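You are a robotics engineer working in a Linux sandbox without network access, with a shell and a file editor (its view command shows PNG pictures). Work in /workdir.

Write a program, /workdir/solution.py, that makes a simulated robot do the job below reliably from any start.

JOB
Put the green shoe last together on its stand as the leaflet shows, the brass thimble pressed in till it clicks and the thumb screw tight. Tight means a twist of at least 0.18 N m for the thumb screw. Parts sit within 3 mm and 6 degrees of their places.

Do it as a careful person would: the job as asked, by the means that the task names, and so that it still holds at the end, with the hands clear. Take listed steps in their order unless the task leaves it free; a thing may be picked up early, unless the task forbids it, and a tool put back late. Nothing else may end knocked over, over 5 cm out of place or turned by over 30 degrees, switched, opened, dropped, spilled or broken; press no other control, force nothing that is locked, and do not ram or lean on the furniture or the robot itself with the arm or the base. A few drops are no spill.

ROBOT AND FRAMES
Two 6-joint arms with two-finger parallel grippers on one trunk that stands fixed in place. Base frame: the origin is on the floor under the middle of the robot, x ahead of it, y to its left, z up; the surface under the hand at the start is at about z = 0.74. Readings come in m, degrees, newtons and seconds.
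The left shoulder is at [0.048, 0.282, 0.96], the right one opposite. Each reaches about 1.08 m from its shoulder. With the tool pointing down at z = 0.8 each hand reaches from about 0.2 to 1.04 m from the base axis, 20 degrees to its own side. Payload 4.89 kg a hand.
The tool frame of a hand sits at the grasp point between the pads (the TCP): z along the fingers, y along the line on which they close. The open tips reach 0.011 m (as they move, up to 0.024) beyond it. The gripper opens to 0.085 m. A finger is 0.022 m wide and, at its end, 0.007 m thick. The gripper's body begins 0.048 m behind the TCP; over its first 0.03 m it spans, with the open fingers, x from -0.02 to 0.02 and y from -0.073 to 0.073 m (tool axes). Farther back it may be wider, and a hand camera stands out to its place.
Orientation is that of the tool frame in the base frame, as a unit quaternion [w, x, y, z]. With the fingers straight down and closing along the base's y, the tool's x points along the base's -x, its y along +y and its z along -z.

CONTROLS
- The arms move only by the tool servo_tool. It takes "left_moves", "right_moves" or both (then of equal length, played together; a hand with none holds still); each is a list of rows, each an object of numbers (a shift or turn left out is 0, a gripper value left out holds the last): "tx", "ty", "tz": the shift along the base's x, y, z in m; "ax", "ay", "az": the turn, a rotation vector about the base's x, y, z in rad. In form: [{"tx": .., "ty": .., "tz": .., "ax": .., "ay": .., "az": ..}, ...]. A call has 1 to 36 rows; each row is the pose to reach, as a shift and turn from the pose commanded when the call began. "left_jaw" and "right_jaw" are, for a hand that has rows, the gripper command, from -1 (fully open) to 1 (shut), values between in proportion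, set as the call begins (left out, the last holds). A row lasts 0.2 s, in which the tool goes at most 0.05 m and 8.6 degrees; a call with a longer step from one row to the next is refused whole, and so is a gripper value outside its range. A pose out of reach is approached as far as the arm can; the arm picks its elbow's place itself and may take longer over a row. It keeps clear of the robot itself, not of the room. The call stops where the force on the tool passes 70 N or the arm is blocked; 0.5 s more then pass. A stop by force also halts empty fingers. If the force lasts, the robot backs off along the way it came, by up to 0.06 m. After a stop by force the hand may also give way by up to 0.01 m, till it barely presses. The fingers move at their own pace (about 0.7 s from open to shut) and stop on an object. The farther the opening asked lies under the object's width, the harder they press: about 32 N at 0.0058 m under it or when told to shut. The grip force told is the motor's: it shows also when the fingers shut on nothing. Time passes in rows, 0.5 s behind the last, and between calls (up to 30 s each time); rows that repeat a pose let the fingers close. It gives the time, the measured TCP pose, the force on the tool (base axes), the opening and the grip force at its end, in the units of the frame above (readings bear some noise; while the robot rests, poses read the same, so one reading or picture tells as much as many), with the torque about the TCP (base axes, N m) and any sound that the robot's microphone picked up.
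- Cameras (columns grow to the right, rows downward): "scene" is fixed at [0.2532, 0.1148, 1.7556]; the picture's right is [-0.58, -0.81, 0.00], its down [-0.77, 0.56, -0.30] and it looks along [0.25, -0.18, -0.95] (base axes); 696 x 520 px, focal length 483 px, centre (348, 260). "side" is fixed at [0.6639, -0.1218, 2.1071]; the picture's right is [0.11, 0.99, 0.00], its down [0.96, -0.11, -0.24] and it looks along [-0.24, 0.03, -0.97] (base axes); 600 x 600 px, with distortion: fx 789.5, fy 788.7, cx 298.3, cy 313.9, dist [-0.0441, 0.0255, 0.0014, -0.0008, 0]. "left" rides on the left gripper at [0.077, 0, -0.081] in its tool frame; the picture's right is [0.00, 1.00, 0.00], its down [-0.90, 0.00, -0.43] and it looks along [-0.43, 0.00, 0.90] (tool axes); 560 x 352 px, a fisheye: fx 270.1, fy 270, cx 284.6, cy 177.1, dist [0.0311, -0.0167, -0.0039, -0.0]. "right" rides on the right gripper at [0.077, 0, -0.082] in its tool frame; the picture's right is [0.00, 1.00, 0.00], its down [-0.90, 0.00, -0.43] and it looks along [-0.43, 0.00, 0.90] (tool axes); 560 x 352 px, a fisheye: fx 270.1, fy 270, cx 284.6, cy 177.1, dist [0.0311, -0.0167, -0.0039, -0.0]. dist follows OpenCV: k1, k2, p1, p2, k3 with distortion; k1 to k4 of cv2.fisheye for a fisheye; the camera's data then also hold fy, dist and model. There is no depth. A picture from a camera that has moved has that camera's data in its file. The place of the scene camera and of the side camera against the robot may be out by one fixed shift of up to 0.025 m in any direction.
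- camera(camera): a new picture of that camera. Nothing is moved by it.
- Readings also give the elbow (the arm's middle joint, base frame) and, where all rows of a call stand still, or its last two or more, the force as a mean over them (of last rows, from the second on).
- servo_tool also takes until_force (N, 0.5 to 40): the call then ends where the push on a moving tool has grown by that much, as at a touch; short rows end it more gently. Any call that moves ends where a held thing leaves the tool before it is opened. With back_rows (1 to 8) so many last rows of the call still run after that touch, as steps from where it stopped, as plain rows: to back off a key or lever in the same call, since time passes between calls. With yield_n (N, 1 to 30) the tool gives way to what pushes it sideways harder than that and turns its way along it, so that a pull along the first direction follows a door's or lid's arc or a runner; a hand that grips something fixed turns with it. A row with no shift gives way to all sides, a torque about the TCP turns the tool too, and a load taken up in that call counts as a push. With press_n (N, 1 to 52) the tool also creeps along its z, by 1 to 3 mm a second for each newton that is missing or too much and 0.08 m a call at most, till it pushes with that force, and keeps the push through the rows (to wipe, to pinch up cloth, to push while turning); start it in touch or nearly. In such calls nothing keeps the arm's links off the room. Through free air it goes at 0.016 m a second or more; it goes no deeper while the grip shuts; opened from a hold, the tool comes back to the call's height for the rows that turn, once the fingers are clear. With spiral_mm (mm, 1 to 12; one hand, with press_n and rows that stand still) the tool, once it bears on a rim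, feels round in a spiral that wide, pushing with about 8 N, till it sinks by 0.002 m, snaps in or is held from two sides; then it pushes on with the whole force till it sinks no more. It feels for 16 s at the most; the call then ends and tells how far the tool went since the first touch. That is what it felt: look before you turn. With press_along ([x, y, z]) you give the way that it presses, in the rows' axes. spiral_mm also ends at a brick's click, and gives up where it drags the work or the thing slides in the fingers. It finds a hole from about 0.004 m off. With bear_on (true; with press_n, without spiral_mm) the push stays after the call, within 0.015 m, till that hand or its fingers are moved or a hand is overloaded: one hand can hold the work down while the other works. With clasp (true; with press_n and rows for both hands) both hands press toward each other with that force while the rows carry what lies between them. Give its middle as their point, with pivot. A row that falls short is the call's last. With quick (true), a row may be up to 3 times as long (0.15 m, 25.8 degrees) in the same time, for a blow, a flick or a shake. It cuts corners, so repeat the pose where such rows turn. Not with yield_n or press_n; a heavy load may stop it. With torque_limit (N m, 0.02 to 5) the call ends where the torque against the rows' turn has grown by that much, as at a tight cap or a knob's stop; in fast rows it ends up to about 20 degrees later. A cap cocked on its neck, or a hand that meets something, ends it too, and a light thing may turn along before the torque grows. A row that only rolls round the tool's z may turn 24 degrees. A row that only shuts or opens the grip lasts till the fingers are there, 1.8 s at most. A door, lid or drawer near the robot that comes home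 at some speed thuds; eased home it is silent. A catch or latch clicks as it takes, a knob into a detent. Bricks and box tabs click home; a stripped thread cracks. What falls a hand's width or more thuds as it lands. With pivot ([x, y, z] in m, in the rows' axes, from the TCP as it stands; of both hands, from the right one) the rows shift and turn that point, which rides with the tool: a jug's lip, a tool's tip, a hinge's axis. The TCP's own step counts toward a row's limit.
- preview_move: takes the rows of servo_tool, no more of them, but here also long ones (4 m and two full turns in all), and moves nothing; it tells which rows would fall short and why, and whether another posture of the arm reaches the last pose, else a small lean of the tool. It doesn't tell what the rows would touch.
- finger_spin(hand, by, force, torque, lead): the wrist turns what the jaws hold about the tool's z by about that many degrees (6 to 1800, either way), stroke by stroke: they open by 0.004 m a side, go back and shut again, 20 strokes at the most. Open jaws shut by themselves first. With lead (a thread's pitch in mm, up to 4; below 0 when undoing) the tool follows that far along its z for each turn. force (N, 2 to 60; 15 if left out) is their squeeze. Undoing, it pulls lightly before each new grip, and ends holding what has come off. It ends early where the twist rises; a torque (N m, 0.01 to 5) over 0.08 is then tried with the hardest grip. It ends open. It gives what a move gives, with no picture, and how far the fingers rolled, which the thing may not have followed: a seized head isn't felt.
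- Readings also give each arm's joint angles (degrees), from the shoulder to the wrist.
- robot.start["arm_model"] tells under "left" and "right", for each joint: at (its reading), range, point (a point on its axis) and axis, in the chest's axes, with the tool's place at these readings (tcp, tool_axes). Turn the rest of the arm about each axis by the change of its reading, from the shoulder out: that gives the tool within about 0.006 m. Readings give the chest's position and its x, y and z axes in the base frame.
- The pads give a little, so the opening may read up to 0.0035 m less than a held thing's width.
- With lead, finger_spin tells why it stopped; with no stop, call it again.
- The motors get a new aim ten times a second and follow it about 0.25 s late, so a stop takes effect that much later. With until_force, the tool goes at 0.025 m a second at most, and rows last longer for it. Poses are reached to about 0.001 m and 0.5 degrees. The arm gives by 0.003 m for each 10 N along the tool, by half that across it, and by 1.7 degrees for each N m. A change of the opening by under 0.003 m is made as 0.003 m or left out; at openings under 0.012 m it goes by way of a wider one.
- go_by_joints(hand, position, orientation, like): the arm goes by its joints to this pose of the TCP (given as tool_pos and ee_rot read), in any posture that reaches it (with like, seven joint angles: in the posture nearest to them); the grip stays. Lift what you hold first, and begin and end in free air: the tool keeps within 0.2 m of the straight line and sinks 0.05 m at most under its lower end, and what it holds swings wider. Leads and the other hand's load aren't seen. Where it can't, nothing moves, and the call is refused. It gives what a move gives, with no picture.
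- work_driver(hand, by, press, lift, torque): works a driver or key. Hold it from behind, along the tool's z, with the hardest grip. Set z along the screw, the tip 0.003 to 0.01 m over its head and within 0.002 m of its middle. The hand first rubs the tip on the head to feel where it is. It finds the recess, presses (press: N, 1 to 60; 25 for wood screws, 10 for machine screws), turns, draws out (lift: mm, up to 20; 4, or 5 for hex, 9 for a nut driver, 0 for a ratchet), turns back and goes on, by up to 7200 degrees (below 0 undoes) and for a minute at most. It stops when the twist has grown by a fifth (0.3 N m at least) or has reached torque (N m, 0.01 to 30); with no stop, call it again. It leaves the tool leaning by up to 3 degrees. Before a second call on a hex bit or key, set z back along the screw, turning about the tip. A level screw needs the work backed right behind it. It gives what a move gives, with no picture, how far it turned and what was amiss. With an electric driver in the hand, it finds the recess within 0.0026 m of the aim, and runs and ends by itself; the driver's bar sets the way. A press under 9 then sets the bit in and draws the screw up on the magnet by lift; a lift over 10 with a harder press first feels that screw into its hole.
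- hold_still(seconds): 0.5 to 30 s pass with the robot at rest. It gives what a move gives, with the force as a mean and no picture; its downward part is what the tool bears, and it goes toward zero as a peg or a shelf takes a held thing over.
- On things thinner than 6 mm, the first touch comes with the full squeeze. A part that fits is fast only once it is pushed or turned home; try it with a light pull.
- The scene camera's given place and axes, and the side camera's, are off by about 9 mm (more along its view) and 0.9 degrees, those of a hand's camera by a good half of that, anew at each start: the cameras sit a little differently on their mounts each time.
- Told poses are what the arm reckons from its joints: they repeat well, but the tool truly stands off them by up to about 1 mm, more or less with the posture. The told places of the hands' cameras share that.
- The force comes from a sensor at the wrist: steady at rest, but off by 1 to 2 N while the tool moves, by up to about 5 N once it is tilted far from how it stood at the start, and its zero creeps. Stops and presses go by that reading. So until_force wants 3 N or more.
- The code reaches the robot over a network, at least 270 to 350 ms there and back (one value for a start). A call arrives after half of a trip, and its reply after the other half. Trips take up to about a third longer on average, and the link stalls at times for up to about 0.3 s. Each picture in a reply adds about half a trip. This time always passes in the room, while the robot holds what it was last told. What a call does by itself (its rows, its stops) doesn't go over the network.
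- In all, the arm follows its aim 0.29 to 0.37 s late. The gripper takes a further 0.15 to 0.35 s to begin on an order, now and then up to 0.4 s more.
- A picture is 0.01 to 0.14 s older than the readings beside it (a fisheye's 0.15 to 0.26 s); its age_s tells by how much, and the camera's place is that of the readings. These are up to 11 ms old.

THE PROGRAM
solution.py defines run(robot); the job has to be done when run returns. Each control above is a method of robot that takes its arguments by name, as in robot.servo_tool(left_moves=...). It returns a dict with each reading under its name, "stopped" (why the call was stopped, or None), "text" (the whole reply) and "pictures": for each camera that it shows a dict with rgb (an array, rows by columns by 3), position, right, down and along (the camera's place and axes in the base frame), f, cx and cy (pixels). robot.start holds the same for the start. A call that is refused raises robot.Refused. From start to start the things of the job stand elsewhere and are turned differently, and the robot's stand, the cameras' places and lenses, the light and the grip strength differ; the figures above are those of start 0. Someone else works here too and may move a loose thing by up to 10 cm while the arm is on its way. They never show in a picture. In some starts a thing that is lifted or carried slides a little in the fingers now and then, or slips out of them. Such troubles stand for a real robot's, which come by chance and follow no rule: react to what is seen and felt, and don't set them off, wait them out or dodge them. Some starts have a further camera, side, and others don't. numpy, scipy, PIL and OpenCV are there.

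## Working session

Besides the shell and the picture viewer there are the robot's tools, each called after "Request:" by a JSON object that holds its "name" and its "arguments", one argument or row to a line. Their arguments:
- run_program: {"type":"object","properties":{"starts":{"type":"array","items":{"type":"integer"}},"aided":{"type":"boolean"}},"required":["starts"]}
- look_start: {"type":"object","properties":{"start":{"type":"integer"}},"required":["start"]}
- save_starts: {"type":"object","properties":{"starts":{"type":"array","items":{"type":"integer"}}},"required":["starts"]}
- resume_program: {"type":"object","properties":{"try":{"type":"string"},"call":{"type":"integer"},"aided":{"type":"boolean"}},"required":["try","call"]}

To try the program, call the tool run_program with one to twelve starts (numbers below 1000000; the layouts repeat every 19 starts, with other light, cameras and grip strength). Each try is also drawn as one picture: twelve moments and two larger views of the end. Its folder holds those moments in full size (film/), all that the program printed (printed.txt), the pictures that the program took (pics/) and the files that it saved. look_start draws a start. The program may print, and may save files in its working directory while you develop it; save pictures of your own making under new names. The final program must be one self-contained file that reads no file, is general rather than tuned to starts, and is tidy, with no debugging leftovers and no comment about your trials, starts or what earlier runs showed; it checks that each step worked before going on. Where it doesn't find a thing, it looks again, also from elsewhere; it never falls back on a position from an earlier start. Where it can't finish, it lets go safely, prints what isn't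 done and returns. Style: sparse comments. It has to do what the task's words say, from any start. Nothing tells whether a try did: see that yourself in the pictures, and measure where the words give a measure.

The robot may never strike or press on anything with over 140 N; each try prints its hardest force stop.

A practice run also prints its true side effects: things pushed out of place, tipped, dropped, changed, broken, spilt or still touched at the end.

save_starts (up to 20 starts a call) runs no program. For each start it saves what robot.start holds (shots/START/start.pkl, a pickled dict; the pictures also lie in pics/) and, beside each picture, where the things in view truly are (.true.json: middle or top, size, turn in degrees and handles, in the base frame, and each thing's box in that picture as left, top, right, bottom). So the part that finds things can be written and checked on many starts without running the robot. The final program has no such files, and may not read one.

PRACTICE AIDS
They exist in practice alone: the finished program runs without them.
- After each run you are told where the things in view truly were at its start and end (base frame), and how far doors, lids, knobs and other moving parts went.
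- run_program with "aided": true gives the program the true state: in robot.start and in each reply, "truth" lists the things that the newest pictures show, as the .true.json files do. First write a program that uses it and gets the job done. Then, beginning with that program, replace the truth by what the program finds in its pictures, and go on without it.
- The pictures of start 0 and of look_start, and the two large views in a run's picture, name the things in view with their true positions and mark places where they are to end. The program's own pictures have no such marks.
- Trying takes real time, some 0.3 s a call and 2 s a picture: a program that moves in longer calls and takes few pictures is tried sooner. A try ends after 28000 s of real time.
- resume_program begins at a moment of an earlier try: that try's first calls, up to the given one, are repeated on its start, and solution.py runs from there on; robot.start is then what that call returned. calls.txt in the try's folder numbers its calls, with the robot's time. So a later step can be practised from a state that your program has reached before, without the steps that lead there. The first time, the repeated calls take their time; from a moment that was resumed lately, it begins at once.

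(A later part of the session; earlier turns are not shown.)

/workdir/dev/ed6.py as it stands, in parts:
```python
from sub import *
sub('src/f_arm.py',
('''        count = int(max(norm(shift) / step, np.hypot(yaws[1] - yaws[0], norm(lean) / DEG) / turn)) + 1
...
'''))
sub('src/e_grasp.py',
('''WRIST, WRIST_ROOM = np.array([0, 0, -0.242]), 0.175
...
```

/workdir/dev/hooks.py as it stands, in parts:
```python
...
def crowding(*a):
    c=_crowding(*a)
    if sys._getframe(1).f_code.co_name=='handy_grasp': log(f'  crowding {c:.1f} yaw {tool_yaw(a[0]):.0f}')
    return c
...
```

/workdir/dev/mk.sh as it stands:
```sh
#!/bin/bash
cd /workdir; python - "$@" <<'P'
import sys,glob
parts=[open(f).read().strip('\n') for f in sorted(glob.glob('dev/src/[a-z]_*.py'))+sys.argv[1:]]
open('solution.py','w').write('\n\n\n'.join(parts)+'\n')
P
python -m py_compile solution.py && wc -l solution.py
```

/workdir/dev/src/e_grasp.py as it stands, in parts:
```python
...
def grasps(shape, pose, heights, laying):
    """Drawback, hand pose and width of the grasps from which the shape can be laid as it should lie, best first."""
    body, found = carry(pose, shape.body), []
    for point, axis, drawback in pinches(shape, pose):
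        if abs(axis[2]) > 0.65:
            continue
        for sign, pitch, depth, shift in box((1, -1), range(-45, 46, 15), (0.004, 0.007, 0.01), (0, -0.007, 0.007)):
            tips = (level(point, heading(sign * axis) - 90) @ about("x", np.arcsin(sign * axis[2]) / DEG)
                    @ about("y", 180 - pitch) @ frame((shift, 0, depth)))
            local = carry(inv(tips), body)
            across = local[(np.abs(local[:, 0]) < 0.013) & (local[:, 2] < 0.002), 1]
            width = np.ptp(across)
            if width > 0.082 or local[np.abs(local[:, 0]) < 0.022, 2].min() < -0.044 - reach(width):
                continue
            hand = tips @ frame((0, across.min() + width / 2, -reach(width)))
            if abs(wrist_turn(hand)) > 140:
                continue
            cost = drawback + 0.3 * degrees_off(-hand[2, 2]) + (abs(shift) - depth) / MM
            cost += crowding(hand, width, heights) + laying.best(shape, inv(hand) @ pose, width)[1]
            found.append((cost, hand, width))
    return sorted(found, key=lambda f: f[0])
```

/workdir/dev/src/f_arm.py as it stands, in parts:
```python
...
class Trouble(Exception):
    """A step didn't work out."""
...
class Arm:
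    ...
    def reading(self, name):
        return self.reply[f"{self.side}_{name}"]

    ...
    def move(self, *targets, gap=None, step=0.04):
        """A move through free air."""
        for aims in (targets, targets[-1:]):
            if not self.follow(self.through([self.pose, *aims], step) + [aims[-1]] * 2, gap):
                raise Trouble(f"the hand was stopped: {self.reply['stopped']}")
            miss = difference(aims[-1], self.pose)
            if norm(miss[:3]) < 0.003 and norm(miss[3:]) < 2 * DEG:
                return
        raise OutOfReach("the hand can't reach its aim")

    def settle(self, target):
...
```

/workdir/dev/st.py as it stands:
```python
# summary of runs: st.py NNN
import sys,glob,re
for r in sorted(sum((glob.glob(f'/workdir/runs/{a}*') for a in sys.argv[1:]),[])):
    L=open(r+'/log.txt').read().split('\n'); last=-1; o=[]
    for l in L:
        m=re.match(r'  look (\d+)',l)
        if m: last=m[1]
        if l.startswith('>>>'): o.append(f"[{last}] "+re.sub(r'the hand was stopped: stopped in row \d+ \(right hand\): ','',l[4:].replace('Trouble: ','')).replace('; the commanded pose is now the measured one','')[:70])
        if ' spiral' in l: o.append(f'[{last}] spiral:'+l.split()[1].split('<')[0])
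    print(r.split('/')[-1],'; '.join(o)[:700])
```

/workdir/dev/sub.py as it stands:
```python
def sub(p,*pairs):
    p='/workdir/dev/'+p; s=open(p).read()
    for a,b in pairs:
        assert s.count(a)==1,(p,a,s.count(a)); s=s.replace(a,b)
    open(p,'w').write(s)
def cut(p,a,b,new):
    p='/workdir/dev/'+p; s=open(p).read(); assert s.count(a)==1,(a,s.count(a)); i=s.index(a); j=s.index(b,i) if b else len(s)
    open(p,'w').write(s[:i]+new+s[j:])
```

Request:
{"name": "resume_program", "arguments": {
  "try": "039_start115",
  "call": 313
}}

```text
start 115: the program ran to its end; ended at 642 s after 3 calls; force stops 0; side effects: last thimble is still touched; picture: runs/040_start115/film.png
truly, at the start (base frame, m): last stand middle [0.475, -0.09, 0.757], turned -180.0 degrees; last forepart middle [0.386, -0.363, 0.762], turned 38.0 degrees; last heel middle [0.291, 0.109, 0.77], turned 10.0 degrees; instep block middle [0.5, 0.122, 0.753], turned -55.0 degrees; last thimble middle [0.383, 0.07, 0.749], turned -151.0 degrees; thumb screw middle [0.26, -0.055, 0.749], turned 148.0 degrees; toe cap middle [0.532, 0.28, 0.757], turned -90.0 degrees; leaflet middle [0.663, -0.12, 0.873], turned -91.0 degrees; side panel middle [0.457, 0.324, 0.757], turned 90.0 degrees; side panel middle [0.457, 0.236, 0.757], turned -90.0 degrees; overlay board middle [0.445, 0.28, 0.748], turned -90.0 degrees; leaflet middle [0.734, 0.52, 0.873], turned -90.0 degrees; eyestay middle [0.4, 0.28, 0.757], turned 0.0 degrees; eyestay middle [0.35, 0.28, 0.757], turned 0.0 degrees; stitching pallet middle [0.44, 0.52, 0.752], turned -90.0 degrees; parts block middle [0.33, -0.09, 0.761], turned -90.0 degrees
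truly, at the end (base frame, m): last stand middle [0.475, -0.09, 0.757], turned 180.0 degrees; last forepart middle [0.477, -0.129, 0.78], turned 179.0 degrees; last heel middle [0.475, -0.022, 0.788], turned -179.0 degrees; instep block middle [0.473, -0.087, 0.804], turned -180.0 degrees; last thimble middle [0.451, 0.077, 0.75], turned 116.0 degrees; thumb screw middle [0.26, -0.055, 0.749], turned 148.0 degrees; side panel middle [0.457, 0.236, 0.757], turned -90.0 degrees; overlay board middle [0.445, 0.28, 0.748], turned -90.0 degrees; toe cap middle [0.532, 0.28, 0.757], turned -90.0 degrees; eyestay middle [0.4, 0.28, 0.757], turned 0.0 degrees; parts block middle [0.33, -0.09, 0.761], turned -90.0 degrees; eyestay middle [0.35, 0.28, 0.757], turned 0.0 degrees; side panel middle [0.457, 0.324, 0.757], turned 90.0 degrees; leaflet middle [0.663, -0.12, 0.873], turned -91.0 degrees; stitching pallet middle [0.44, 0.52, 0.752], turned -90.0 degrees; clamp button middle [0.28, 0.46, 0.746], turned -90.0 degrees
```

```bash
cd /workdir/dev && cat ../runs/040*/log.txt | cut -c1-700
```

```text
[465.4  83.  766.7] 0.0208
[1.6 1.  4.  0.  0.  0. ] 0.0 ['clock: 638.5', 'right_tool_pos: [0.467, 0.084, 0.7857]', 'right_ee_rot: [-0.329, -0.246, 0.908, -0.086]', 'right_ft_force: [0.7, 0.9, 9.9]', 'right_mean force: [-0.61, 1.26, 5.45]', 'right_moment: [-0.07, -0.09, -0.01]', 'right_finger_gap: 0.0', 'right_gripper_force: 24.4', 'right_joint angles: [37.3, 55.5, 0.0, 59.5, 75.4, 85.2, 5.2]', 'right_elbow: [0.3339, -0.202, 1.201]', "right joints allow a turn about the tool's z of: [170.0, -180.0]"]
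[0.4 0.3 4.1 0.  0.  0.1] 0.0 ['clock: 640.0', 'right_tool_pos: [0.4658, 0.0833, 0.7858]', 'right_ee_rot: [-0.329, -0.247, 0.907, -0.086]', 'right_ft_force: [1.2, 1.8, 20.7]', 'right_mean force: [1.17, 1.61, 20.0]', 'right_moment: [-0.19, 0.04, 0.05]', 'right_finger_gap: 0.0', 'right_gripper_force: 25.4', 'right_joint angles: [37.3, 55.3, 0.0, 59.8, 75.6, 85.2, 5.2]', 'right_elbow: [0.3339, -0.203, 1.202]', "right joints allow a turn about the tool's z of: [170.0, -180.0]"]
[ 1.8  0.7  3.8 -0.1 -0.1 -0.3] 0.0 ['clock: 641.5', 'right_tool_pos: [0.4672, 0.0837, 0.7855]', 'right_ee_rot: [-0.329, -0.243, 0.909, -0.086]', 'right_ft_force: [3.5, 2.6, 30.9]', 'right_mean force: [3.0, 1.99, 30.32]', 'right_moment: [-0.1, -0.03, 0.03]', 'right_finger_gap: 0.0', 'right_gripper_force: 24.8', 'right_joint angles: [37.2, 55.5, 0.0, 59.6, 75.6, 85.1, 5.5]', 'right_elbow: [0.334, -0.2031, 1.201]', "right joints allow a turn about the tool's z of: [170.0, -180.0]"]
```

```bash
cd /workdir/dev && cat > /tmp/e7.py <<'EOF'
from sub import *
sub('src/f_arm.py',
 ('''                return
        raise OutOfReach''','''                return
            if norm(self.reading("ft_force")) > 8:
                raise Trouble("the hand bears on something")
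        raise OutOfReach'''))
sub('src/e_grasp.py',
 ('cost += crowding(hand, width, heights) + laying','cost += 3 * crowding(hand, width, heights) + laying'))
EOF
PYTHONPATH=. python /tmp/e7.py; ./mk.sh dev/hooks.py
```

```text
1717 solution.py
```

Request:
{"name": "run_program", "arguments": {
  "starts": [120,121,122,123,124,125,126,127,128,129]
}}

```text
start 120: the program ran to its end; ended at 1055 s after 390 calls; force stops 0; side effects: none; picture: runs/041_start120/film.png
truly, at the start (base frame, m): last stand middle [0.542, -0.031, 0.757], turned 15.0 degrees; last forepart middle [0.42, -0.299, 0.762], turned -89.0 degrees; last heel middle [0.393, 0.17, 0.77], turned -104.0 degrees; instep block middle [0.694, 0.193, 0.753], turned 26.0 degrees; last thimble middle [0.394, -0.165, 0.749], turned 178.0 degrees; thumb screw middle [0.391, -0.198, 0.749], turned 101.0 degrees; side panel middle [0.507, 0.286, 0.757], turned -90.0 degrees; toe cap middle [0.582, 0.33, 0.757], turned -90.0 degrees; leaflet middle [0.76, -0.145, 0.873], turned -94.0 degrees; overlay board middle [0.495, 0.33, 0.748], turned -90.0 degrees; eyestay middle [0.45, 0.33, 0.757], turned 0.0 degrees; side panel middle [0.507, 0.374, 0.757], turned 90.0 degrees; eyestay middle [0.4, 0.33, 0.757], turned 0.0 degrees; parts block middle [0.371, -0.072, 0.761], turned -53.0 degrees; stitching pallet middle [0.49, 0.57, 0.752], turned -90.0 degrees; leaflet middle [0.784, 0.57, 0.873], turned -90.0 degrees
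truly, at the end (base frame, m): last stand middle [0.542, -0.031, 0.757], turned 15.0 degrees; last forepart middle [0.529, 0.007, 0.78], turned 14.0 degrees; last heel middle [0.558, -0.094, 0.788], turned 15.0 degrees; instep block middle [0.542, -0.032, 0.804], turned 14.0 degrees; last thimble middle [0.559, -0.097, 0.81], turned 91.0 degrees; thumb screw middle [0.546, -0.038, 0.809], turned -94.0 degrees; clamp button middle [0.33, 0.51, 0.746], turned -90.0 degrees; stitching pallet middle [0.49, 0.57, 0.752], turned -90.0 degrees; parts block middle [0.371, -0.072, 0.761], turned -53.0 degrees; side panel middle [0.507, 0.374, 0.757], turned 90.0 degrees; eyestay middle [0.4, 0.33, 0.757], turned 0.0 degrees; eyestay middle [0.45, 0.33, 0.757], turned 0.0 degrees; overlay board middle [0.495, 0.33, 0.748], turned -90.0 degrees; toe cap middle [0.582, 0.33, 0.757], turned -90.0 degrees; mesh vamp middle [0.49, 0.82, 0.759], turned -90.0 degrees; side panel middle [0.507, 0.286, 0.757], turned -90.0 degrees
The last is put together.

start 121: the program ran to its end; ended at 781 s after 268 calls; force stops 0; side effects: none; picture: runs/041_start121/film.png
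truly, at the start (base frame, m): last stand middle [0.505, -0.006, 0.757], turned -170.0 degrees; last forepart middle [0.472, -0.299, 0.762], turned 131.0 degrees; last heel middle [0.299, 0.167, 0.77], turned 152.0 degrees; instep block middle [0.515, 0.191, 0.753], turned 73.0 degrees; last thimble middle [0.328, 0.017, 0.749], turned 2.0 degrees; thumb screw middle [0.274, -0.196, 0.749], turned 166.0 degrees; leaflet middle [0.713, -0.015, 0.873], turned -86.0 degrees; toe cap middle [0.532, 0.33, 0.757], turned -90.0 degrees; leaflet middle [0.734, 0.57, 0.873], turned -90.0 degrees; side panel middle [0.457, 0.286, 0.757], turned -90.0 degrees; side panel middle [0.457, 0.374, 0.757], turned 90.0 degrees; overlay board middle [0.445, 0.33, 0.748], turned -90.0 degrees; eyestay middle [0.4, 0.33, 0.757], turned 0.0 degrees; eyestay middle [0.35, 0.33, 0.757], turned 0.0 degrees
truly, at the end (base frame, m): last stand middle [0.505, -0.006, 0.757], turned -170.0 degrees; last forepart middle [0.514, -0.045, 0.78], turned -170.0 degrees; last heel middle [0.493, 0.057, 0.788], turned -170.0 degrees; instep block middle [0.503, -0.005, 0.804], turned -170.0 degrees; last thimble middle [0.493, 0.06, 0.81], turned 91.0 degrees; thumb screw middle [0.501, 0.001, 0.809], turned 153.0 degrees; stitching pallet middle [0.44, 0.57, 0.752], turned -90.0 degrees; clamp button middle [0.28, 0.51, 0.746], turned -90.0 degrees; side panel middle [0.457, 0.374, 0.757], turned 90.0 degrees; eyestay middle [0.4, 0.33, 0.757], turned 0.0 degrees; parts block middle [0.3, -0.03, 0.761], turned -73.0 degrees; eyestay middle [0.35, 0.33, 0.757], turned 0.0 degrees; overlay board middle [0.445, 0.33, 0.748], turned -90.0 degrees; toe cap middle [0.532, 0.33, 0.757], turned -90.0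 degrees; leaflet middle [0.734, 0.57, 0.873], turned -90.0 degrees; side panel middle [0.457, 0.286, 0.757], turned -90.0 degrees
The last is put together.

start 122: the program ran to its end; ended at 919 s after 324 calls; force stops 0; side effects: none; picture: runs/041_start122/film.png
truly, at the start (base frame, m): last stand middle [0.542, -0.053, 0.757], turned 179.0 degrees; last forepart middle [0.457, -0.374, 0.762], turned -93.0 degrees; last heel middle [0.415, 0.102, 0.77], turned 157.0 degrees; instep block middle [0.542, 0.17, 0.753], turned 116.0 degrees; last thimble middle [0.513, -0.243, 0.749], turned -14.0 degrees; thumb screw middle [0.436, -0.021, 0.749], turned -43.0 degrees; toe cap middle [0.582, 0.33, 0.757], turned -90.0 degrees; side panel middle [0.507, 0.286, 0.757], turned -90.0 degrees; leaflet middle [0.753, -0.128, 0.873], turned -94.0 degrees; side panel middle [0.507, 0.374, 0.757], turned 90.0 degrees; overlay board middle [0.495, 0.33, 0.748], turned -90.0 degrees; eyestay middle [0.45, 0.33, 0.757], turned 0.0 degrees; eyestay middle [0.4, 0.33, 0.757], turned 0.0 degrees; leaflet middle [0.784, 0.57, 0.873], turned -90.0 degrees; parts block middle [0.38, -0.04, 0.761], turned -90.0 degrees
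truly, at the end (base frame, m): last stand middle [0.542, -0.053, 0.757], turned 179.0 degrees; last forepart middle [0.543, -0.093, 0.78], turned 179.0 degrees; last heel middle [0.543, 0.011, 0.788], turned 179.0 degrees; instep block middle [0.54, -0.051, 0.804], turned 180.0 degrees; last thimble middle [0.544, 0.014, 0.81], turned 95.0 degrees; thumb screw middle [0.539, -0.045, 0.809], turned 103.0 degrees; clamp button middle [0.33, 0.51, 0.746], turned -90.0 degrees; stitching pallet middle [0.49, 0.57, 0.752], turned -90.0 degrees; parts block middle [0.38, -0.04, 0.761], turned -90.0 degrees; side panel middle [0.507, 0.374, 0.757], turned 90.0 degrees; eyestay middle [0.4, 0.33, 0.757], turned 0.0 degrees; eyestay middle [0.45, 0.33, 0.757], turned 0.0 degrees; overlay board middle [0.495, 0.33, 0.748], turned -90.0 degrees; toe cap middle [0.582, 0.33, 0.757], turned -90.0 degrees; mesh vamp middle [0.49, 0.82, 0.759], turned -90.0 degrees; side panel middle [0.507, 0.286, 0.757], turned -90.0 degrees
The last is put together.

start 123: the program ran to its end; ended at 840 s after 287 calls; force stops 0; side effects: none; picture: runs/041_start123/film.png
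truly, at the start (base frame, m): last stand middle [0.566, -0.156, 0.757], turned 173.0 degrees; last forepart middle [0.442, -0.432, 0.762], turned 133.0 degrees; last heel middle [0.371, 0.068, 0.77], turned -58.0 degrees; instep block middle [0.528, 0.072, 0.753], turned -174.0 degrees; last thimble middle [0.411, -0.048, 0.749], turned -143.0 degrees; thumb screw middle [0.305, -0.026, 0.749], turned 178.0 degrees; toe cap middle [0.582, 0.23, 0.757], turned -90.0 degrees; side panel middle [0.507, 0.274, 0.757], turned 90.0 degrees; side panel middle [0.507, 0.186, 0.757], turned -90.0 degrees; leaflet middle [0.784, 0.47, 0.873], turned -90.0 degrees; overlay board middle [0.495, 0.23, 0.748], turned -90.0 degrees; eyestay middle [0.45, 0.23, 0.757], turned 0.0 degrees; eyestay middle [0.4, 0.23, 0.757], turned 0.0 degrees; parts block middle [0.38, -0.14, 0.761], turned -90.0 degrees; stitching pallet middle [0.49, 0.47, 0.752], turned -90.0 degrees; leaflet middle [0.778, -0.111, 0.873], turned -88.0 degrees
truly, at the end (base frame, m): last stand middle [0.566, -0.156, 0.757], turned 173.0 degrees; last forepart middle [0.563, -0.197, 0.78], turned 172.0 degrees; last heel middle [0.575, -0.092, 0.788], turned 174.0 degrees; instep block middle [0.565, -0.154, 0.804], turned 174.0 degrees; last thimble middle [0.575, -0.089, 0.81], turned 96.0 degrees; thumb screw middle [0.565, -0.149, 0.809], turned 160.0 degrees; parts block middle [0.38, -0.14, 0.761], turned -90.0 degrees; stitching pallet middle [0.49, 0.47, 0.752], turned -90.0 degrees; clamp button middle [0.33, 0.41, 0.746], turned -90.0 degrees; mesh vamp middle [0.49, 0.72, 0.759], turned -90.0 degrees; vamp rest middle [0.485, 0.72, 0.748], turned -90.0 degrees; side panel middle [0.507, 0.274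, 0.757], turned 90.0 degrees; eyestay middle [0.4, 0.23, 0.757], turned 0.0 degrees; eyestay middle [0.45, 0.23, 0.757], turned 0.0 degrees
The last is put together.

start 124: the program ran to its end; ended at 774 s after 260 calls; force stops 0; side effects: none; picture: runs/041_start124/film.png
truly, at the start (base frame, m): last stand middle [0.483, -0.05, 0.757], turned 159.0 degrees; last forepart middle [0.34, -0.291, 0.762], turned 55.0 degrees; last heel middle [0.352, 0.142, 0.77], turned -93.0 degrees; instep block middle [0.484, 0.183, 0.753], turned 85.0 degrees; last thimble middle [0.379, 0.252, 0.752], turned 27.0 degrees; thumb screw middle [0.249, 0.057, 0.749], turned 176.0 degrees; leaflet middle [0.734, 0.57, 0.873], turned -90.0 degrees; toe cap middle [0.52, 0.348, 0.757], turned -87.0 degrees; side panel middle [0.443, 0.388, 0.757], turned 93.0 degrees; leaflet middle [0.702, 0.08, 0.873], turned -90.0 degrees; side panel middle [0.447, 0.3, 0.757], turned -87.0 degrees; overlay board middle [0.433, 0.344, 0.748], turned -87.0 degrees; eyestay middle [0.388, 0.341, 0.757], turned 3.0 degrees; parts block middle [0.33, -0.04, 0.761], turned -90.0 degrees; stitching pallet middle [0.44, 0.57, 0.752], turned -90.0 degrees; eyestay middle [0.338, 0.339, 0.757], turned 3.0 degrees
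truly, at the end (base frame, m): last stand middle [0.483, -0.05, 0.757], turned 159.0 degrees; last forepart middle [0.471, -0.088, 0.78], turned 159.0 degrees; last heel middle [0.505, 0.011, 0.788], turned 159.0 degrees; instep block middle [0.482, -0.047, 0.804], turned 160.0 degrees; last thimble middle [0.507, 0.013, 0.81], turned 92.0 degrees; thumb screw middle [0.483, -0.041, 0.809], turned 117.0 degrees; stitching pallet middle [0.44, 0.57, 0.752], turned -90.0 degrees; clamp button middle [0.28, 0.51, 0.746], turned -90.0 degrees; side panel middle [0.443, 0.388, 0.757], turned 93.0 degrees; parts block middle [0.33, -0.04, 0.761], turned -90.0 degrees; eyestay middle [0.388, 0.341, 0.757], turned 3.0 degrees; eyestay middle [0.338, 0.339, 0.757], turned 3.0 degrees; overlay board middle [0.433, 0.344, 0.748], turned -87.0 degrees; toe cap middle [0.52, 0.348, 0.757], turned -87.0 degrees; side panel middle [0.447, 0.3, 0.757], turned -87.0 degrees; leaflet middle [0.734, 0.57, 0.873], turned -90.0 degrees
The last is put together.

start 125: the program ran to its end; ended at 829 s after 284 calls; force stops 0; side effects: none; picture: runs/041_start125/film.png
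truly, at the start (base frame, m): last stand middle [0.475, -0.09, 0.757], turned -180.0 degrees; last forepart middle [0.447, -0.348, 0.762], turned -56.0 degrees; last heel middle [0.341, 0.093, 0.77], turned -74.0 degrees; instep block middle [0.494, 0.104, 0.753], turned 56.0 degrees; last thimble middle [0.297, 0.012, 0.749], turned -117.0 degrees; thumb screw middle [0.279, -0.176, 0.749], turned 102.0 degrees; leaflet middle [0.719, -0.093, 0.873], turned -91.0 degrees; toe cap middle [0.532, 0.28, 0.757], turned -90.0 degrees; side panel middle [0.457, 0.236, 0.757], turned -90.0 degrees; side panel middle [0.457, 0.324, 0.757], turned 90.0 degrees; overlay board middle [0.445, 0.28, 0.748], turned -90.0 degrees; eyestay middle [0.4, 0.28, 0.757], turned 0.0 degrees; eyestay middle [0.35, 0.28, 0.757], turned 0.0 degrees; leaflet middle [0.733, 0.52, 0.873], turned -90.0 degrees
truly, at the end (base frame, m): last stand middle [0.475, -0.09, 0.757], turned -180.0 degrees; last forepart middle [0.477, -0.129, 0.78], turned -179.0 degrees; last heel middle [0.474, -0.025, 0.788], turned -180.0 degrees; instep block middle [0.473, -0.088, 0.804], turned -179.0 degrees; last thimble middle [0.474, -0.022, 0.81], turned 88.0 degrees; thumb screw middle [0.472, -0.082, 0.809], turned -143.0 degrees; stitching pallet middle [0.44, 0.52, 0.752], turned -90.0 degrees; parts block middle [0.33, -0.09, 0.761], turned -90.0 degrees; clamp button middle [0.28, 0.46, 0.746], turned -90.0 degrees; mesh vamp middle [0.44, 0.77, 0.759], turned -90.0 degrees; side panel middle [0.457, 0.324, 0.757], turned 90.0 degrees; vamp rest middle [0.435, 0.77, 0.748], turned -90.0 degrees; leaflet middle [0.733, 0.52, 0.873], turned -90.0 degrees; eyestay middle [0.4, 0.28, 0.757], turned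 0.0 degrees; eyestay middle [0.35, 0.28, 0.757], turned 0.0 degrees; leaflet middle [0.719, -0.093, 0.873], turned -91.0 degrees
The last is put together.

start 126: the program ran to its end; ended at 1028 s after 392 calls; force stops 0; side effects: none; picture: runs/041_start126/film.png
truly, at the start (base frame, m): last stand middle [0.502, -0.113, 0.757], turned -172.0 degrees; last forepart middle [0.378, -0.429, 0.762], turned -25.0 degrees; last heel middle [0.352, 0.015, 0.77], turned -84.0 degrees; instep block middle [0.501, 0.086, 0.753], turned 101.0 degrees; last thimble middle [0.409, 0.109, 0.749], turned -37.0 degrees; thumb screw middle [0.53, -0.323, 0.749], turned -5.0 degrees; leaflet middle [0.721, -0.189, 0.873], turned -91.0 degrees; toe cap middle [0.582, 0.23, 0.757], turned -90.0 degrees; leaflet middle [0.784, 0.47, 0.873], turned -90.0 degrees; side panel middle [0.507, 0.274, 0.757], turned 90.0 degrees; side panel middle [0.507, 0.186, 0.757], turned -90.0 degrees; overlay board middle [0.495, 0.23, 0.748], turned -90.0 degrees; parts block middle [0.38, -0.14, 0.761], turned -90.0 degrees; eyestay middle [0.45, 0.23, 0.757], turned 0.0 degrees; eyestay middle [0.4, 0.23, 0.757], turned 0.0 degrees; stitching pallet middle [0.49, 0.47, 0.752], turned -90.0 degrees
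truly, at the end (base frame, m): last stand middle [0.502, -0.113, 0.757], turned -172.0 degrees; last forepart middle [0.51, -0.152, 0.78], turned -172.0 degrees; last heel middle [0.493, -0.049, 0.788], turned -172.0 degrees; instep block middle [0.5, -0.111, 0.804], turned -171.0 degrees; last thimble middle [0.493, -0.046, 0.81], turned 124.0 degrees; thumb screw middle [0.499, -0.105, 0.809], turned 140.0 degrees; parts block middle [0.38, -0.14, 0.761], turned -90.0 degrees; stitching pallet middle [0.49, 0.47, 0.752], turned -90.0 degrees; clamp button middle [0.33, 0.41, 0.746], turned -90.0 degrees; mesh vamp middle [0.49, 0.72, 0.759], turned -90.0 degrees; vamp rest middle [0.485, 0.72, 0.748], turned -90.0 degrees; leaflet middle [0.721, -0.189, 0.873], turned -91.0 degrees; side panel middle [0.507, 0.274, 0.757], turned 90.0 degrees; eyestay middle [0.4, 0.23, 0.757], turned 0.0 degrees; eyestay middle [0.45, 0.23, 0.757], turned 0.0 degrees
The last is put together.

start 127: the program ran to its end; ended at 986 s after 358 calls; force stops 0; side effects: none; picture: runs/041_start127/film.png
truly, at the start (base frame, m): last stand middle [0.552, -0.09, 0.757], turned 6.0 degrees; last forepart middle [0.403, -0.37, 0.762], turned 175.0 degrees; last heel middle [0.353, 0.114, 0.77], turned -135.0 degrees; instep block middle [0.502, 0.113, 0.753], turned -154.0 degrees; last thimble middle [0.424, -0.144, 0.749], turned -32.0 degrees; thumb screw middle [0.43, 0.019, 0.749], turned 55.0 degrees; leaflet middle [0.761, -0.019, 0.873], turned -91.0 degrees; side panel middle [0.507, 0.286, 0.757], turned -90.0 degrees; toe cap middle [0.582, 0.33, 0.757], turned -90.0 degrees; overlay board middle [0.495, 0.33, 0.748], turned -90.0 degrees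; eyestay middle [0.45, 0.33, 0.757], turned 0.0 degrees; side panel middle [0.507, 0.374, 0.757], turned 90.0 degrees; eyestay middle [0.4, 0.33, 0.757], turned 0.0 degrees
truly, at the end (base frame, m): last stand middle [0.552, -0.09, 0.757], turned 6.0 degrees; last forepart middle [0.545, -0.05, 0.78], turned 6.0 degrees; last heel middle [0.558, -0.155, 0.788], turned 6.0 degrees; instep block middle [0.553, -0.091, 0.804], turned 6.0 degrees; last thimble middle [0.558, -0.158, 0.81], turned 90.0 degrees; thumb screw middle [0.555, -0.097, 0.809], turned 135.0 degrees; clamp button middle [0.33, 0.51, 0.746], turned -90.0 degrees; stitching pallet middle [0.49, 0.57, 0.752], turned -90.0 degrees; parts block middle [0.38, -0.04, 0.761], turned -90.0 degrees; side panel middle [0.507, 0.374, 0.757], turned 90.0 degrees; eyestay middle [0.4, 0.33, 0.757], turned 0.0 degrees; eyestay middle [0.45, 0.33, 0.757], turned 0.0 degrees; overlay board middle [0.495, 0.33, 0.748], turned -90.0 degrees; toe cap middle [0.582, 0.33, 0.757], turned -90.0 degrees; mesh vamp middle [0.49, 0.82, 0.759], turned -90.0 degrees; side panel middle [0.507, 0.286, 0.757], turned -90.0 degrees
The last is put together.

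start 128: the program ran to its end; ended at 739 s after 269 calls; force stops 0; side effects: none; picture: runs/041_start128/film.png
truly, at the start (base frame, m): last stand middle [0.527, -0.061, 0.757], turned 169.0 degrees; last forepart middle [0.462, -0.32, 0.762], turned -156.0 degrees; last heel middle [0.371, 0.119, 0.77], turned -69.0 degrees; instep block middle [0.515, 0.133, 0.753], turned 114.0 degrees; last thimble middle [0.321, -0.191, 0.749], turned 175.0 degrees; thumb screw middle [0.637, 0.148, 0.749], turned 53.0 degrees; leaflet middle [0.736, -0.14, 0.873], turned -92.0 degrees; toe cap middle [0.582, 0.33, 0.757], turned -90.0 degrees; side panel middle [0.507, 0.286, 0.757], turned -90.0 degrees; overlay board middle [0.495, 0.33, 0.748], turned -90.0 degrees; side panel middle [0.507, 0.374, 0.757], turned 90.0 degrees; eyestay middle [0.45, 0.33, 0.757], turned 0.0 degrees; parts block middle [0.38, -0.04, 0.761], turned -90.0 degrees; eyestay middle [0.4, 0.33, 0.757], turned 0.0 degrees
truly, at the end (base frame, m): last stand middle [0.527, -0.061, 0.757], turned 169.0 degrees; last forepart middle [0.522, -0.1, 0.78], turned 170.0 degrees; last heel middle [0.539, 0.003, 0.788], turned 170.0 degrees; instep block middle [0.526, -0.058, 0.804], turned 171.0 degrees; last thimble middle [0.54, 0.006, 0.81], turned 92.0 degrees; thumb screw middle [0.526, -0.052, 0.809], turned 105.0 degrees; clamp button middle [0.33, 0.51, 0.746], turned -90.0 degrees; stitching pallet middle [0.49, 0.57, 0.752], turned -90.0 degrees; parts block middle [0.38, -0.04, 0.761], turned -90.0 degrees; side panel middle [0.507, 0.374, 0.757], turned 90.0 degrees; eyestay middle [0.4, 0.33, 0.757], turned 0.0 degrees; eyestay middle [0.45, 0.33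, 0.757], turned 0.0 degrees; overlay board middle [0.495, 0.33, 0.748], turned -90.0 degrees; leaflet middle [0.736, -0.14, 0.873], turned -92.0 degrees; toe cap middle [0.582, 0.33, 0.757], turned -90.0 degrees; mesh vamp middle [0.49, 0.82, 0.759], turned -90.0 degrees
The last is put together.

start 129: the program ran to its end; ended at 878 s after 331 calls; force stops 0; side effects: none; picture: runs/041_start129/film.png
truly, at the start (base frame, m): last stand middle [0.531, -0.056, 0.757], turned 9.0 degrees; last forepart middle [0.435, -0.296, 0.762], turned 140.0 degrees; last heel middle [0.421, 0.164, 0.77], turned -96.0 degrees; instep block middle [0.52, 0.171, 0.753], turned 168.0 degrees; last thimble middle [0.4, -0.152, 0.749], turned -45.0 degrees; thumb screw middle [0.35, 0.094, 0.749], turned -114.0 degrees; toe cap middle [0.582, 0.33, 0.757], turned -90.0 degrees; side panel middle [0.507, 0.286, 0.757], turned -90.0 degrees; leaflet middle [0.747, -0.075, 0.873], turned -84.0 degrees; side panel middle [0.507, 0.374, 0.757], turned 90.0 degrees; overlay board middle [0.495, 0.33, 0.748], turned -90.0 degrees; eyestay middle [0.45, 0.33, 0.757], turned 0.0 degrees; leaflet middle [0.783, 0.57, 0.873], turned -90.0 degrees; eyestay middle [0.4, 0.33, 0.757], turned 0.0 degrees; stitching pallet middle [0.49, 0.57, 0.752], turned -90.0 degrees
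truly, at the end (base frame, m): last stand middle [0.531, -0.056, 0.757], turned 9.0 degrees; last forepart middle [0.523, -0.017, 0.78], turned 9.0 degrees; last heel middle [0.542, -0.121, 0.788], turned 10.0 degrees; instep block middle [0.533, -0.058, 0.804], turned 9.0 degrees; last thimble middle [0.542, -0.124, 0.81], turned 125.0 degrees; thumb screw middle [0.535, -0.064, 0.809], turned 170.0 degrees; clamp button middle [0.33, 0.51, 0.746], turned -90.0 degrees; stitching pallet middle [0.49, 0.57, 0.752], turned -90.0 degrees; parts block middle [0.38, -0.04, 0.761], turned -90.0 degrees; side panel middle [0.507, 0.374, 0.757], turned 90.0 degrees; eyestay middle [0.4, 0.33, 0.757], turned 0.0 degrees; eyestay middle [0.45, 0.33, 0.757], turned 0.0 degrees; overlay board middle [0.495, 0.33, 0.748], turned -90.0 degrees; toe cap middle [0.582, 0.33, 0.757], turned -90.0 degrees; side panel middle [0.507, 0.286, 0.757], turned -90.0 degrees; mesh vamp middle [0.49, 0.82, 0.759], turned -90.0 degrees
The last is put together.
```

```bash
cd /workdir/dev && python st.py 041
```

```text
041_start120 [60] spiral:set_pin; [60] the thumb screw isn't in its hole; [83] The last is put together.
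041_start121 [58] spiral:set_pin; [58] The last is put together.
041_start122 [33] the fingers missed the instep block; [70] The last is put together.
041_start123 [56] spiral:set_pin; [56] The last is put together.
041_start124 [58] The last is put together.
041_start125 [61] The last is put together.
041_start126 [28] the held thing left the tool; [54] spiral:lower_home; [76] the held thing left the tool; [93] The last is put together.
041_start127 [26] the fingers missed the heel; [41] spiral:lower_home; [49] spiral:lower_home; [71] the held thing left the tool; [86] The last is put together.
041_start128 [58] spiral:set_pin; [58] The last is put together.
041_start129 [30] spiral:lower_home; [50] the held thing left the tool; [75] The last is put together.
```

```bash
cd /workdir; cat dev/mk.sh; dev/mk.sh; wc -l solution.py; python -m py_compile solution.py && echo ok; sed -n 1,330p solution.py
```

```text
#!/bin/bash
cd /workdir; python - "$@" <<'P'
import sys,glob
parts=[open(f).read().strip('\n') for f in sorted(glob.glob('dev/src/[a-z]_*.py'))+sys.argv[1:]]
open('solution.py','w').write('\n\n\n'.join(parts)+'\n')
P
python -m py_compile solution.py && wc -l solution.py
1605 solution.py
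1605 solution.py
ok
"""Puts the shoe last together on its stand with the right arm, guided by its hand camera.

Poses are 4x4 matrices in the base frame, in metres. The parts share the frame of the last:
origin in the middle of the stand's top, y toward the toe, z up.
"""
from collections import namedtuple
from contextlib import suppress
from dataclasses import dataclass
from functools import cached_property, partial
from itertools import product

import cv2
import numpy as np
from numpy.linalg import inv, norm
from scipy.interpolate import CubicSpline
from scipy.ndimage import gaussian_filter1d, grey_closing, map_coordinates
from scipy.optimize import least_squares
from scipy.spatial.transform import Rotation

MM = 1e-3
DEG = np.pi / 180
TABLE_Z = 0.74
BLOCK_Z = 0.785
STAND_HEIGHT = 0.0195
LEAFLET_LEAN = 0.55
WORK_AREA = (np.array([0.48, -0.2]), np.array([0.32, 0.54]))    # middle and half size
UP = np.array([0.0, 0.0, 1.0])
SHOULDER, OTHER_SHOULDER = np.array([(0.048, -0.282, 0.96), (0.048, 0.282, 0.96)])


# ---------------------------------------------------------------- poses

def frame(position=(0, 0, 0), rotation=np.eye(3)):
    pose = np.eye(4)
    pose[:3, :3], pose[:3, 3] = rotation, position
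    return pose


def in_si(six):
    """Three shifts in mm and three turns in degrees, as metres and radians."""
    return np.multiply(six, np.repeat([MM, DEG], 3))


def nudge(six):
    return frame(six[:3], Rotation.from_rotvec(six[3:]).as_matrix())


def difference(to, start):
    """Shift and rotation vector, in base axes, that lead from one pose to another."""
    turn = Rotation.from_matrix(to[:3, :3] @ start[:3, :3].T).as_rotvec()
    return np.r_[to[:3, 3] - start[:3, 3], turn]


def about(axis, degrees):
    return frame(rotation=Rotation.from_euler(axis, degrees, degrees=True).as_matrix())


def level(position, yaw):
    return frame(position) @ about("z", yaw)


def raised(pose, height):
    return frame(height * UP) @ pose


def at_height(pose, z):
    return raised(pose, z - pose[2, 3])


def on_table(point):
    return np.r_[point[:2], TABLE_Z]


def carry(pose, points):
    return np.asarray(points) @ pose[:3, :3].T + pose[:3, 3]


def wrap(degrees):
    return (degrees + 180) % 360 - 180


def degrees_off(cosine):
    return np.arccos(np.clip(cosine, -1, 1)) / DEG


def heading(vector):
    return np.arctan2(vector[1], vector[0]) / DEG


def tool(position, yaw=0.0, pitch=0.0):
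    """Hand pointing down. At yaw 0 its camera is on the robot's side; pitch swings the tips away from it."""
    return level(position, yaw) @ about("y", 180 - pitch)


def tool_yaw(pose):
    return wrap(heading(pose[:3, 1]) - 90)


def bearing(pose):
    return heading(pose[:3, 3] - SHOULDER)


def wrist_turn(pose):
    """The right arm's last joint, which ends at 175 degrees either way."""
    return wrap(tool_yaw(pose) - bearing(pose))


def reach(gap):
    """How far the finger tips lie beyond the TCP."""
    return 0.0238 - 0.055 * (1 - np.sqrt(1 - ((gap / 2 - 0.005) / 0.057) ** 2))


def box(*axes):
    return np.array(list(product(*axes)), float)


def finger_boxes(gap):
    tip, side = reach(gap), gap / 2
    finger = [box((-0.011, 0.011), (side, side + 0.008), (tip - 0.018, tip)),
              box((-0.011, 0.011), (side, side + 0.016), (tip - 0.038, tip - 0.018)),
              np.r_[box((-0.0195, 0.0195), (side + 0.002, side + 0.030), (tip - 0.040,)),
                    box((-0.0195, 0.0195), (0.004, 0.045 + 0.66 * side), (-0.075,))]]
    return np.array([piece * (1, sign, 1) for piece in finger for sign in (1, -1)])


# ---------------------------------------------------------------- shapes

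# Cross sections of the last in mm: y, left, right, sole, crest, exponent of the superellipse.
SECTIONS = np.array([
    (-110, -2.0, 2.0, 0.3, 48.9, 1.83), (-109, -5.8, 5.6, 0, 53.4, 1.83), (-106.5, -11.3, 10.9, 0, 60.2, 1.84),
    (-102, -17.0, 16.6, 0, 64.3, 1.85), (-96, -22.3, 21.9, 0, 65.3, 1.86), (-88, -26.0, 25.6, 0, 66.0, 1.88),
    (-79, -28.6, 28.1, 0, 66.2, 1.91), (-68, -28.8, 28.7, 0, 66.3, 1.91), (-56, -27.8, 28.9, 0, 67.1, 1.89),
    (-43, -26.0, 29.0, 0, 67.6, 1.87), (-30, -22.7, 29.2, 0, 67.3, 1.86), (-21, -21.6, 29.5, 0, 66.1, 1.89),
    (-12, -22.3, 30.6, 0, 65.5, 1.93), (-4, -23.6, 32.1, 0, 64.7, 1.97), (4, -25.5, 33.8, 0, 59.1, 2.03),
    (12, -28.9, 35.8, 0, 52.8, 2.12), (20, -33.9, 38.0, 0, 47.1, 2.21), (27, -38.0, 39.3, 0, 42.3, 2.29),
    (36, -41.0, 39.8, 0, 37.7, 2.35), (46, -43.0, 39.7, 0, 33.6, 2.41), (56, -43.6, 39.4, 0, 30.9, 2.47),
    (66, -42.9, 36.6, 0.3, 28.5, 2.53), (76, -41.6, 32.0, 0.9, 25.8, 2.62), (85, -38.9, 26.9, 1.7, 23.5, 2.69),
    (93, -34.8, 20.6, 2.8, 21.5, 2.76), (99, -29.8, 13.9, 4.1, 19.6, 2.81), (104, -23.7, 6.9, 5.1, 17.8, 2.85),
    (107.5, -18.1, 1.3, 5.8, 16.2, 2.88), (109.3, -13.4, -3.6, 6.7, 14.3, 2.89), (110, -10.3, -6.5, 7.8, 12.0, 2.9)])
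DECK, TOP = 33.0, 59.6


def section(y, low, high):
    left, right, sole, crest, n = (np.interp(y, SECTIONS[:, 0], column) for column in SECTIONS.T[1:])
    low, high = max(low, sole), min(high, crest - 0.1)
    z = low + (high - low) * np.array([0, 0.06, 0.2, 0.38, 0.55, 0.7, 0.82, 0.91, 0.97, 1])
    half = (1 - ((z - sole) / (crest - sole)) ** n) ** (1 / n) * (right - left - 0.3) / 2
    return np.c_[(left + right) / 2 + np.r_[half, -half], np.full(2 * len(z), y), np.r_[z, z]] * MM


def loft(start, end, low=0.0, high=TOP):
    ys = [start, *(y for y in SECTIONS[:, 0] if start + 2 < y < end - 2 or 100 < abs(y) < 110 and start < y < end), end]
    rings = [section(y, low, high) for y in ys]
    return np.array([np.r_[a, b] for a, b in zip(rings, rings[1:])])


def circle(radius, centre, count=20):
    angle = np.arange(count) * 2 * np.pi / count
    return (np.c_[radius * np.cos(angle), radius * np.sin(angle), 0 * angle] + centre) * MM


def lathe(*steps):
    return np.array([np.r_[circle(r, (0, 0, low)), circle(r, (0, 0, high))] for r, low, high in steps])


def lying(tilt, height):
    """Rest pose of a turned part, its head toward +x."""
    return frame((0, 0, height * MM)) @ about("y", 90 - tilt)


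def white_line(count=200):
    """Points and tangents of the outline that is drawn on the stand."""
    knots = np.r_[SECTIONS[:, [2, 0]], SECTIONS[::-1][:, [1, 0]], SECTIONS[:1, [2, 0]]] * MM
    length = np.r_[0, np.cumsum(norm(np.diff(knots, axis=0), axis=1))]
    spline = CubicSpline(length, np.c_[knots, 0 * length], bc_type="periodic")
    at = np.arange(count) * length[-1] / count
    return spline(at), spline(at, 1)


@dataclass(frozen=True, eq=False)
class Shape:
    name: str
    colour: str
    pieces: np.ndarray      # convex pieces, as corner points
    lie: np.ndarray         # pose when it rests on a top at z = 0
    holes: tuple = ()       # radius and centre in mm
    unsure: tuple = ()      # low and high corner in mm of a region where the pieces miss its outline
    tenon: tuple = ()       # points in mm of what stands out in another colour

    @cached_property
    def body(self):
        """Points that fill it densely."""
        rings = np.linspace(self.pieces[:, :20], self.pieces[:, 20:], 7)
        inside = np.linspace(rings[..., :10, :], rings[..., 10:, :], 13)
        return np.r_[inside.reshape(-1, 3), np.reshape(self.tenon, (-1, 3)) * MM]

    @cached_property
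    def skin(self):
        """Points all over its sides, the most scattered ones first."""
        points = np.linspace(self.pieces[:, :20], self.pieces[:, 20:], 9).reshape(-1, 3)
        chosen, distance = [], norm(points - points.mean(0), axis=1)
        for _ in range(300):
            chosen.append(points[distance.argmax()])
            distance = np.minimum(distance, norm(points - chosen[-1], axis=1))
        return np.array(chosen)

    @cached_property
    def middle(self):
        return (self.pieces.min((0, 1)) + self.pieces.max((0, 1))) / 2

    @cached_property
    def rest(self):
        return frame(carry(self.lie, self.middle) * (-1, -1, 0)) @ self.lie

    def resting(self, position, yaw):
        return level(position, yaw) @ self.rest

    def spot(self, pose):
        return on_table(carry(pose, self.middle))

    def yaw(self, pose):
        return heading(pose[:3, self.lie[0, :3].argmax()])


STAND = Shape("stand", "slate", box((-0.06, 0.06), (-0.13, 0.13), (-STAND_HEIGHT, 0))[None], frame(STAND_HEIGHT * UP))
FOREPART = Shape("forepart", "green", np.r_[loft(-30.2, 26.3, high=DECK), loft(26.3, 110)], frame(),
                 ((3.2, (2.8, -7.8, DECK)),), ((-12, -40, -1), (18, -27, 70)))
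HEEL = Shape("heel", "green", loft(-110, -31.4), frame(),
             ((7.25, (-0.2, -68, TOP)),), ((-21, -40, -1), (21, 0, 45)),
             box(range(-7, 14, 4), (-27, -21), range(2, 32, 4)))
INSTEP = Shape("instep block", "green", loft(-30.8, 25.7, low=DECK) + (0, 0.0008, 0), frame(-DECK * MM * UP),
               ((3.6, (2.8, -7.8, TOP)),))
THIMBLE = Shape("thimble", "brass", lathe((6.8, -26, 0), (10, 0, 9)), lying(7.3, 9.9))
SCREW = Shape("thumb screw", "steel", lathe((2.85, -33, 0), (6, 0, 6), (13, 6, 17)), lying(14.6, 11.1))
# The screw as it looks when it stands on its head, whose rim then mirrors the table.
UPENDED = Shape("thumb screw", "steel", lathe((2.85, -33, 0), (6, 0, 6), (13, 6, 7)),
                frame(0.017 * UP) @ about("y", 180))

STAND_PINS = lathe((4, 0, 16)) + np.array([[(-37, 13, 0)], [(40.5, 5.5, 0)], [(-45.5, 80, 0)], [(36.5, 80, 0)]]) * MM
PLUGS = {FOREPART: INSTEP, HEEL: THIMBLE, INSTEP: SCREW}


def off_stand(stand, points):
    """How far points lie beside the stand; below 0 over it."""
    return (np.abs(carry(inv(stand), points)[..., :2]) - (0.06, 0.13)).max(-1)


# ---------------------------------------------------------------- vision

class Camera:
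    """What is learnt about the hand camera during the job."""

    def __init__(self):
        self.mount = np.eye(4)
        self.table_colour = np.ones(3, np.float32)


class View:
    def __init__(self, camera, picture, hand, gap, stand):
        u, _, vt = np.linalg.svd(np.c_[picture["right"], picture["down"], picture["along"]])
        self.camera, self.hand, self.gap, self.stand = camera, hand, gap, stand
        self.earlier = None     # the first view from the same place
        self.told = frame(picture["position"], u @ vt)
        self.rgb = np.asarray(picture["rgb"])
        self.focal = np.array([picture["f"], picture["fy"]])
        self.centre = np.array([picture["cx"], picture["cy"]])
        self.lens = np.r_[np.array(picture["dist"])[3::-1], 1]

    @property
    def pose(self):
        return self.told @ self.camera.mount

    def project(self, points):
        local = carry(inv(self.pose), points)
        radius = np.hypot(local[..., 0], local[..., 1]) + 1e-12
        angle = np.minimum(np.arctan2(radius, local[..., 2]), 1.4)
        scale = angle * np.polyval(self.lens, angle ** 2) / radius
        return local[..., :2] * scale[..., None] * self.focal + self.centre

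    def cover(self, pieces, grow=0):
        return fill(map(self.project, pieces), self.rgb.shape[:2], grow)

    @cached_property
    def usable(self):
        """Pixels inside the lens's circle that the hand doesn't hide."""
        rows, columns = np.indices(self.rgb.shape[:2])
        inside = np.hypot(columns - self.centre[0], rows - self.centre[1]) < 0.98 * self.focal[0]
        palm = box((-0.02, 0.016), (-0.025, 0.025), (-0.078, -0.052))
        hidden = self.cover(carry(self.hand, [*finger_boxes(self.gap), palm]), 2)
        return cv2.erode((inside & ~hidden).astype(np.uint8), np.ones((7, 7)), borderValue=0).astype(np.float32)

    @cached_property
    def channels(self):
        """Colour measures that are near 0 on the table, in light and in shade."""
        red, green, blue = np.moveaxis(self.rgb / self.camera.table_colour, 2, 0)
        light = (red + green + blue) / 3
        cool = (blue - 0.6 * red - 0.4 * green) / (light + 0.4)
        greenness = (green - 0.7 * red - 0.3 * blue) / (light + 0.4)
        steel = np.clip(cool, -0.03, 0.2)
        around = cv2.medianBlur(np.uint8(1000 * cv2.blur(steel, (5, 5)) + 30.5), 91) / np.float32(1000) - 0.03
        return {"light": np.log(light + 0.15), "dark": -light, "green": greenness, "cool": cool,
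                "hue": np.log((blue + 0.03) / (red + 0.03)),
                "brass": (np.minimum(red, green) - blue) / (light + 0.4),
                "steel": steel - np.clip(around, -0.01, 0.03) - np.maximum(greenness - 0.1, 0),
                "slate": cool / (light + 0.3) - np.maximum(greenness - 0.05, 0)}

    def smooth(self, channel):
        return cv2.GaussianBlur(self.channels[channel], (0, 0), 1.0)

    def bare(self, without=None):
        """From 0 to 1, how much each pixel looks like the table, or belongs to the one thing that is left out."""
        like = np.clip(2 - np.hypot(self.smooth("cool") / 0.03, self.smooth("green") / 0.025), 0, 1)
        if without:
            like[self.cover(carry(without[1], without[0].pieces), 4)] = 1
        return like

    def likeness(self, colour):
        """From 0 to 1, how much each pixel looks like that colour."""
        return self.steel if colour == "steel" else ramp(self.smooth(colour), *COLOUR_RANGE[colour])

    @cached_property
    def steel(self):
        """The screw is bluer than the table, though not in bulk as the wall is, and less blue than the stand."""
        stand = carry(self.stand, STAND.pieces)
        like = ramp(self.smooth("steel"), *COLOUR_RANGE["steel"]) * ~self.cover(stand, 3)
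        size = round(0.017 * self.focal[0] / max(self.pose[2, 3] - TABLE_Z, 0.1))
        patches = np.uint8(cv2.GaussianBlur(like, (0, 0), 2) > 0.25)
        like *= 1 - (cv2.dilate(cv2.erode(patches, disc(size)), disc(2 * size)) & cv2.dilate(patches, disc(2)))
        hue, top = self.smooth("hue"), self.cover(stand[:, 1::2]) & (self.smooth("green") < 0.05)
        slab = cv2.erode(np.uint8(top), disc(2)) * self.usable > 0
```

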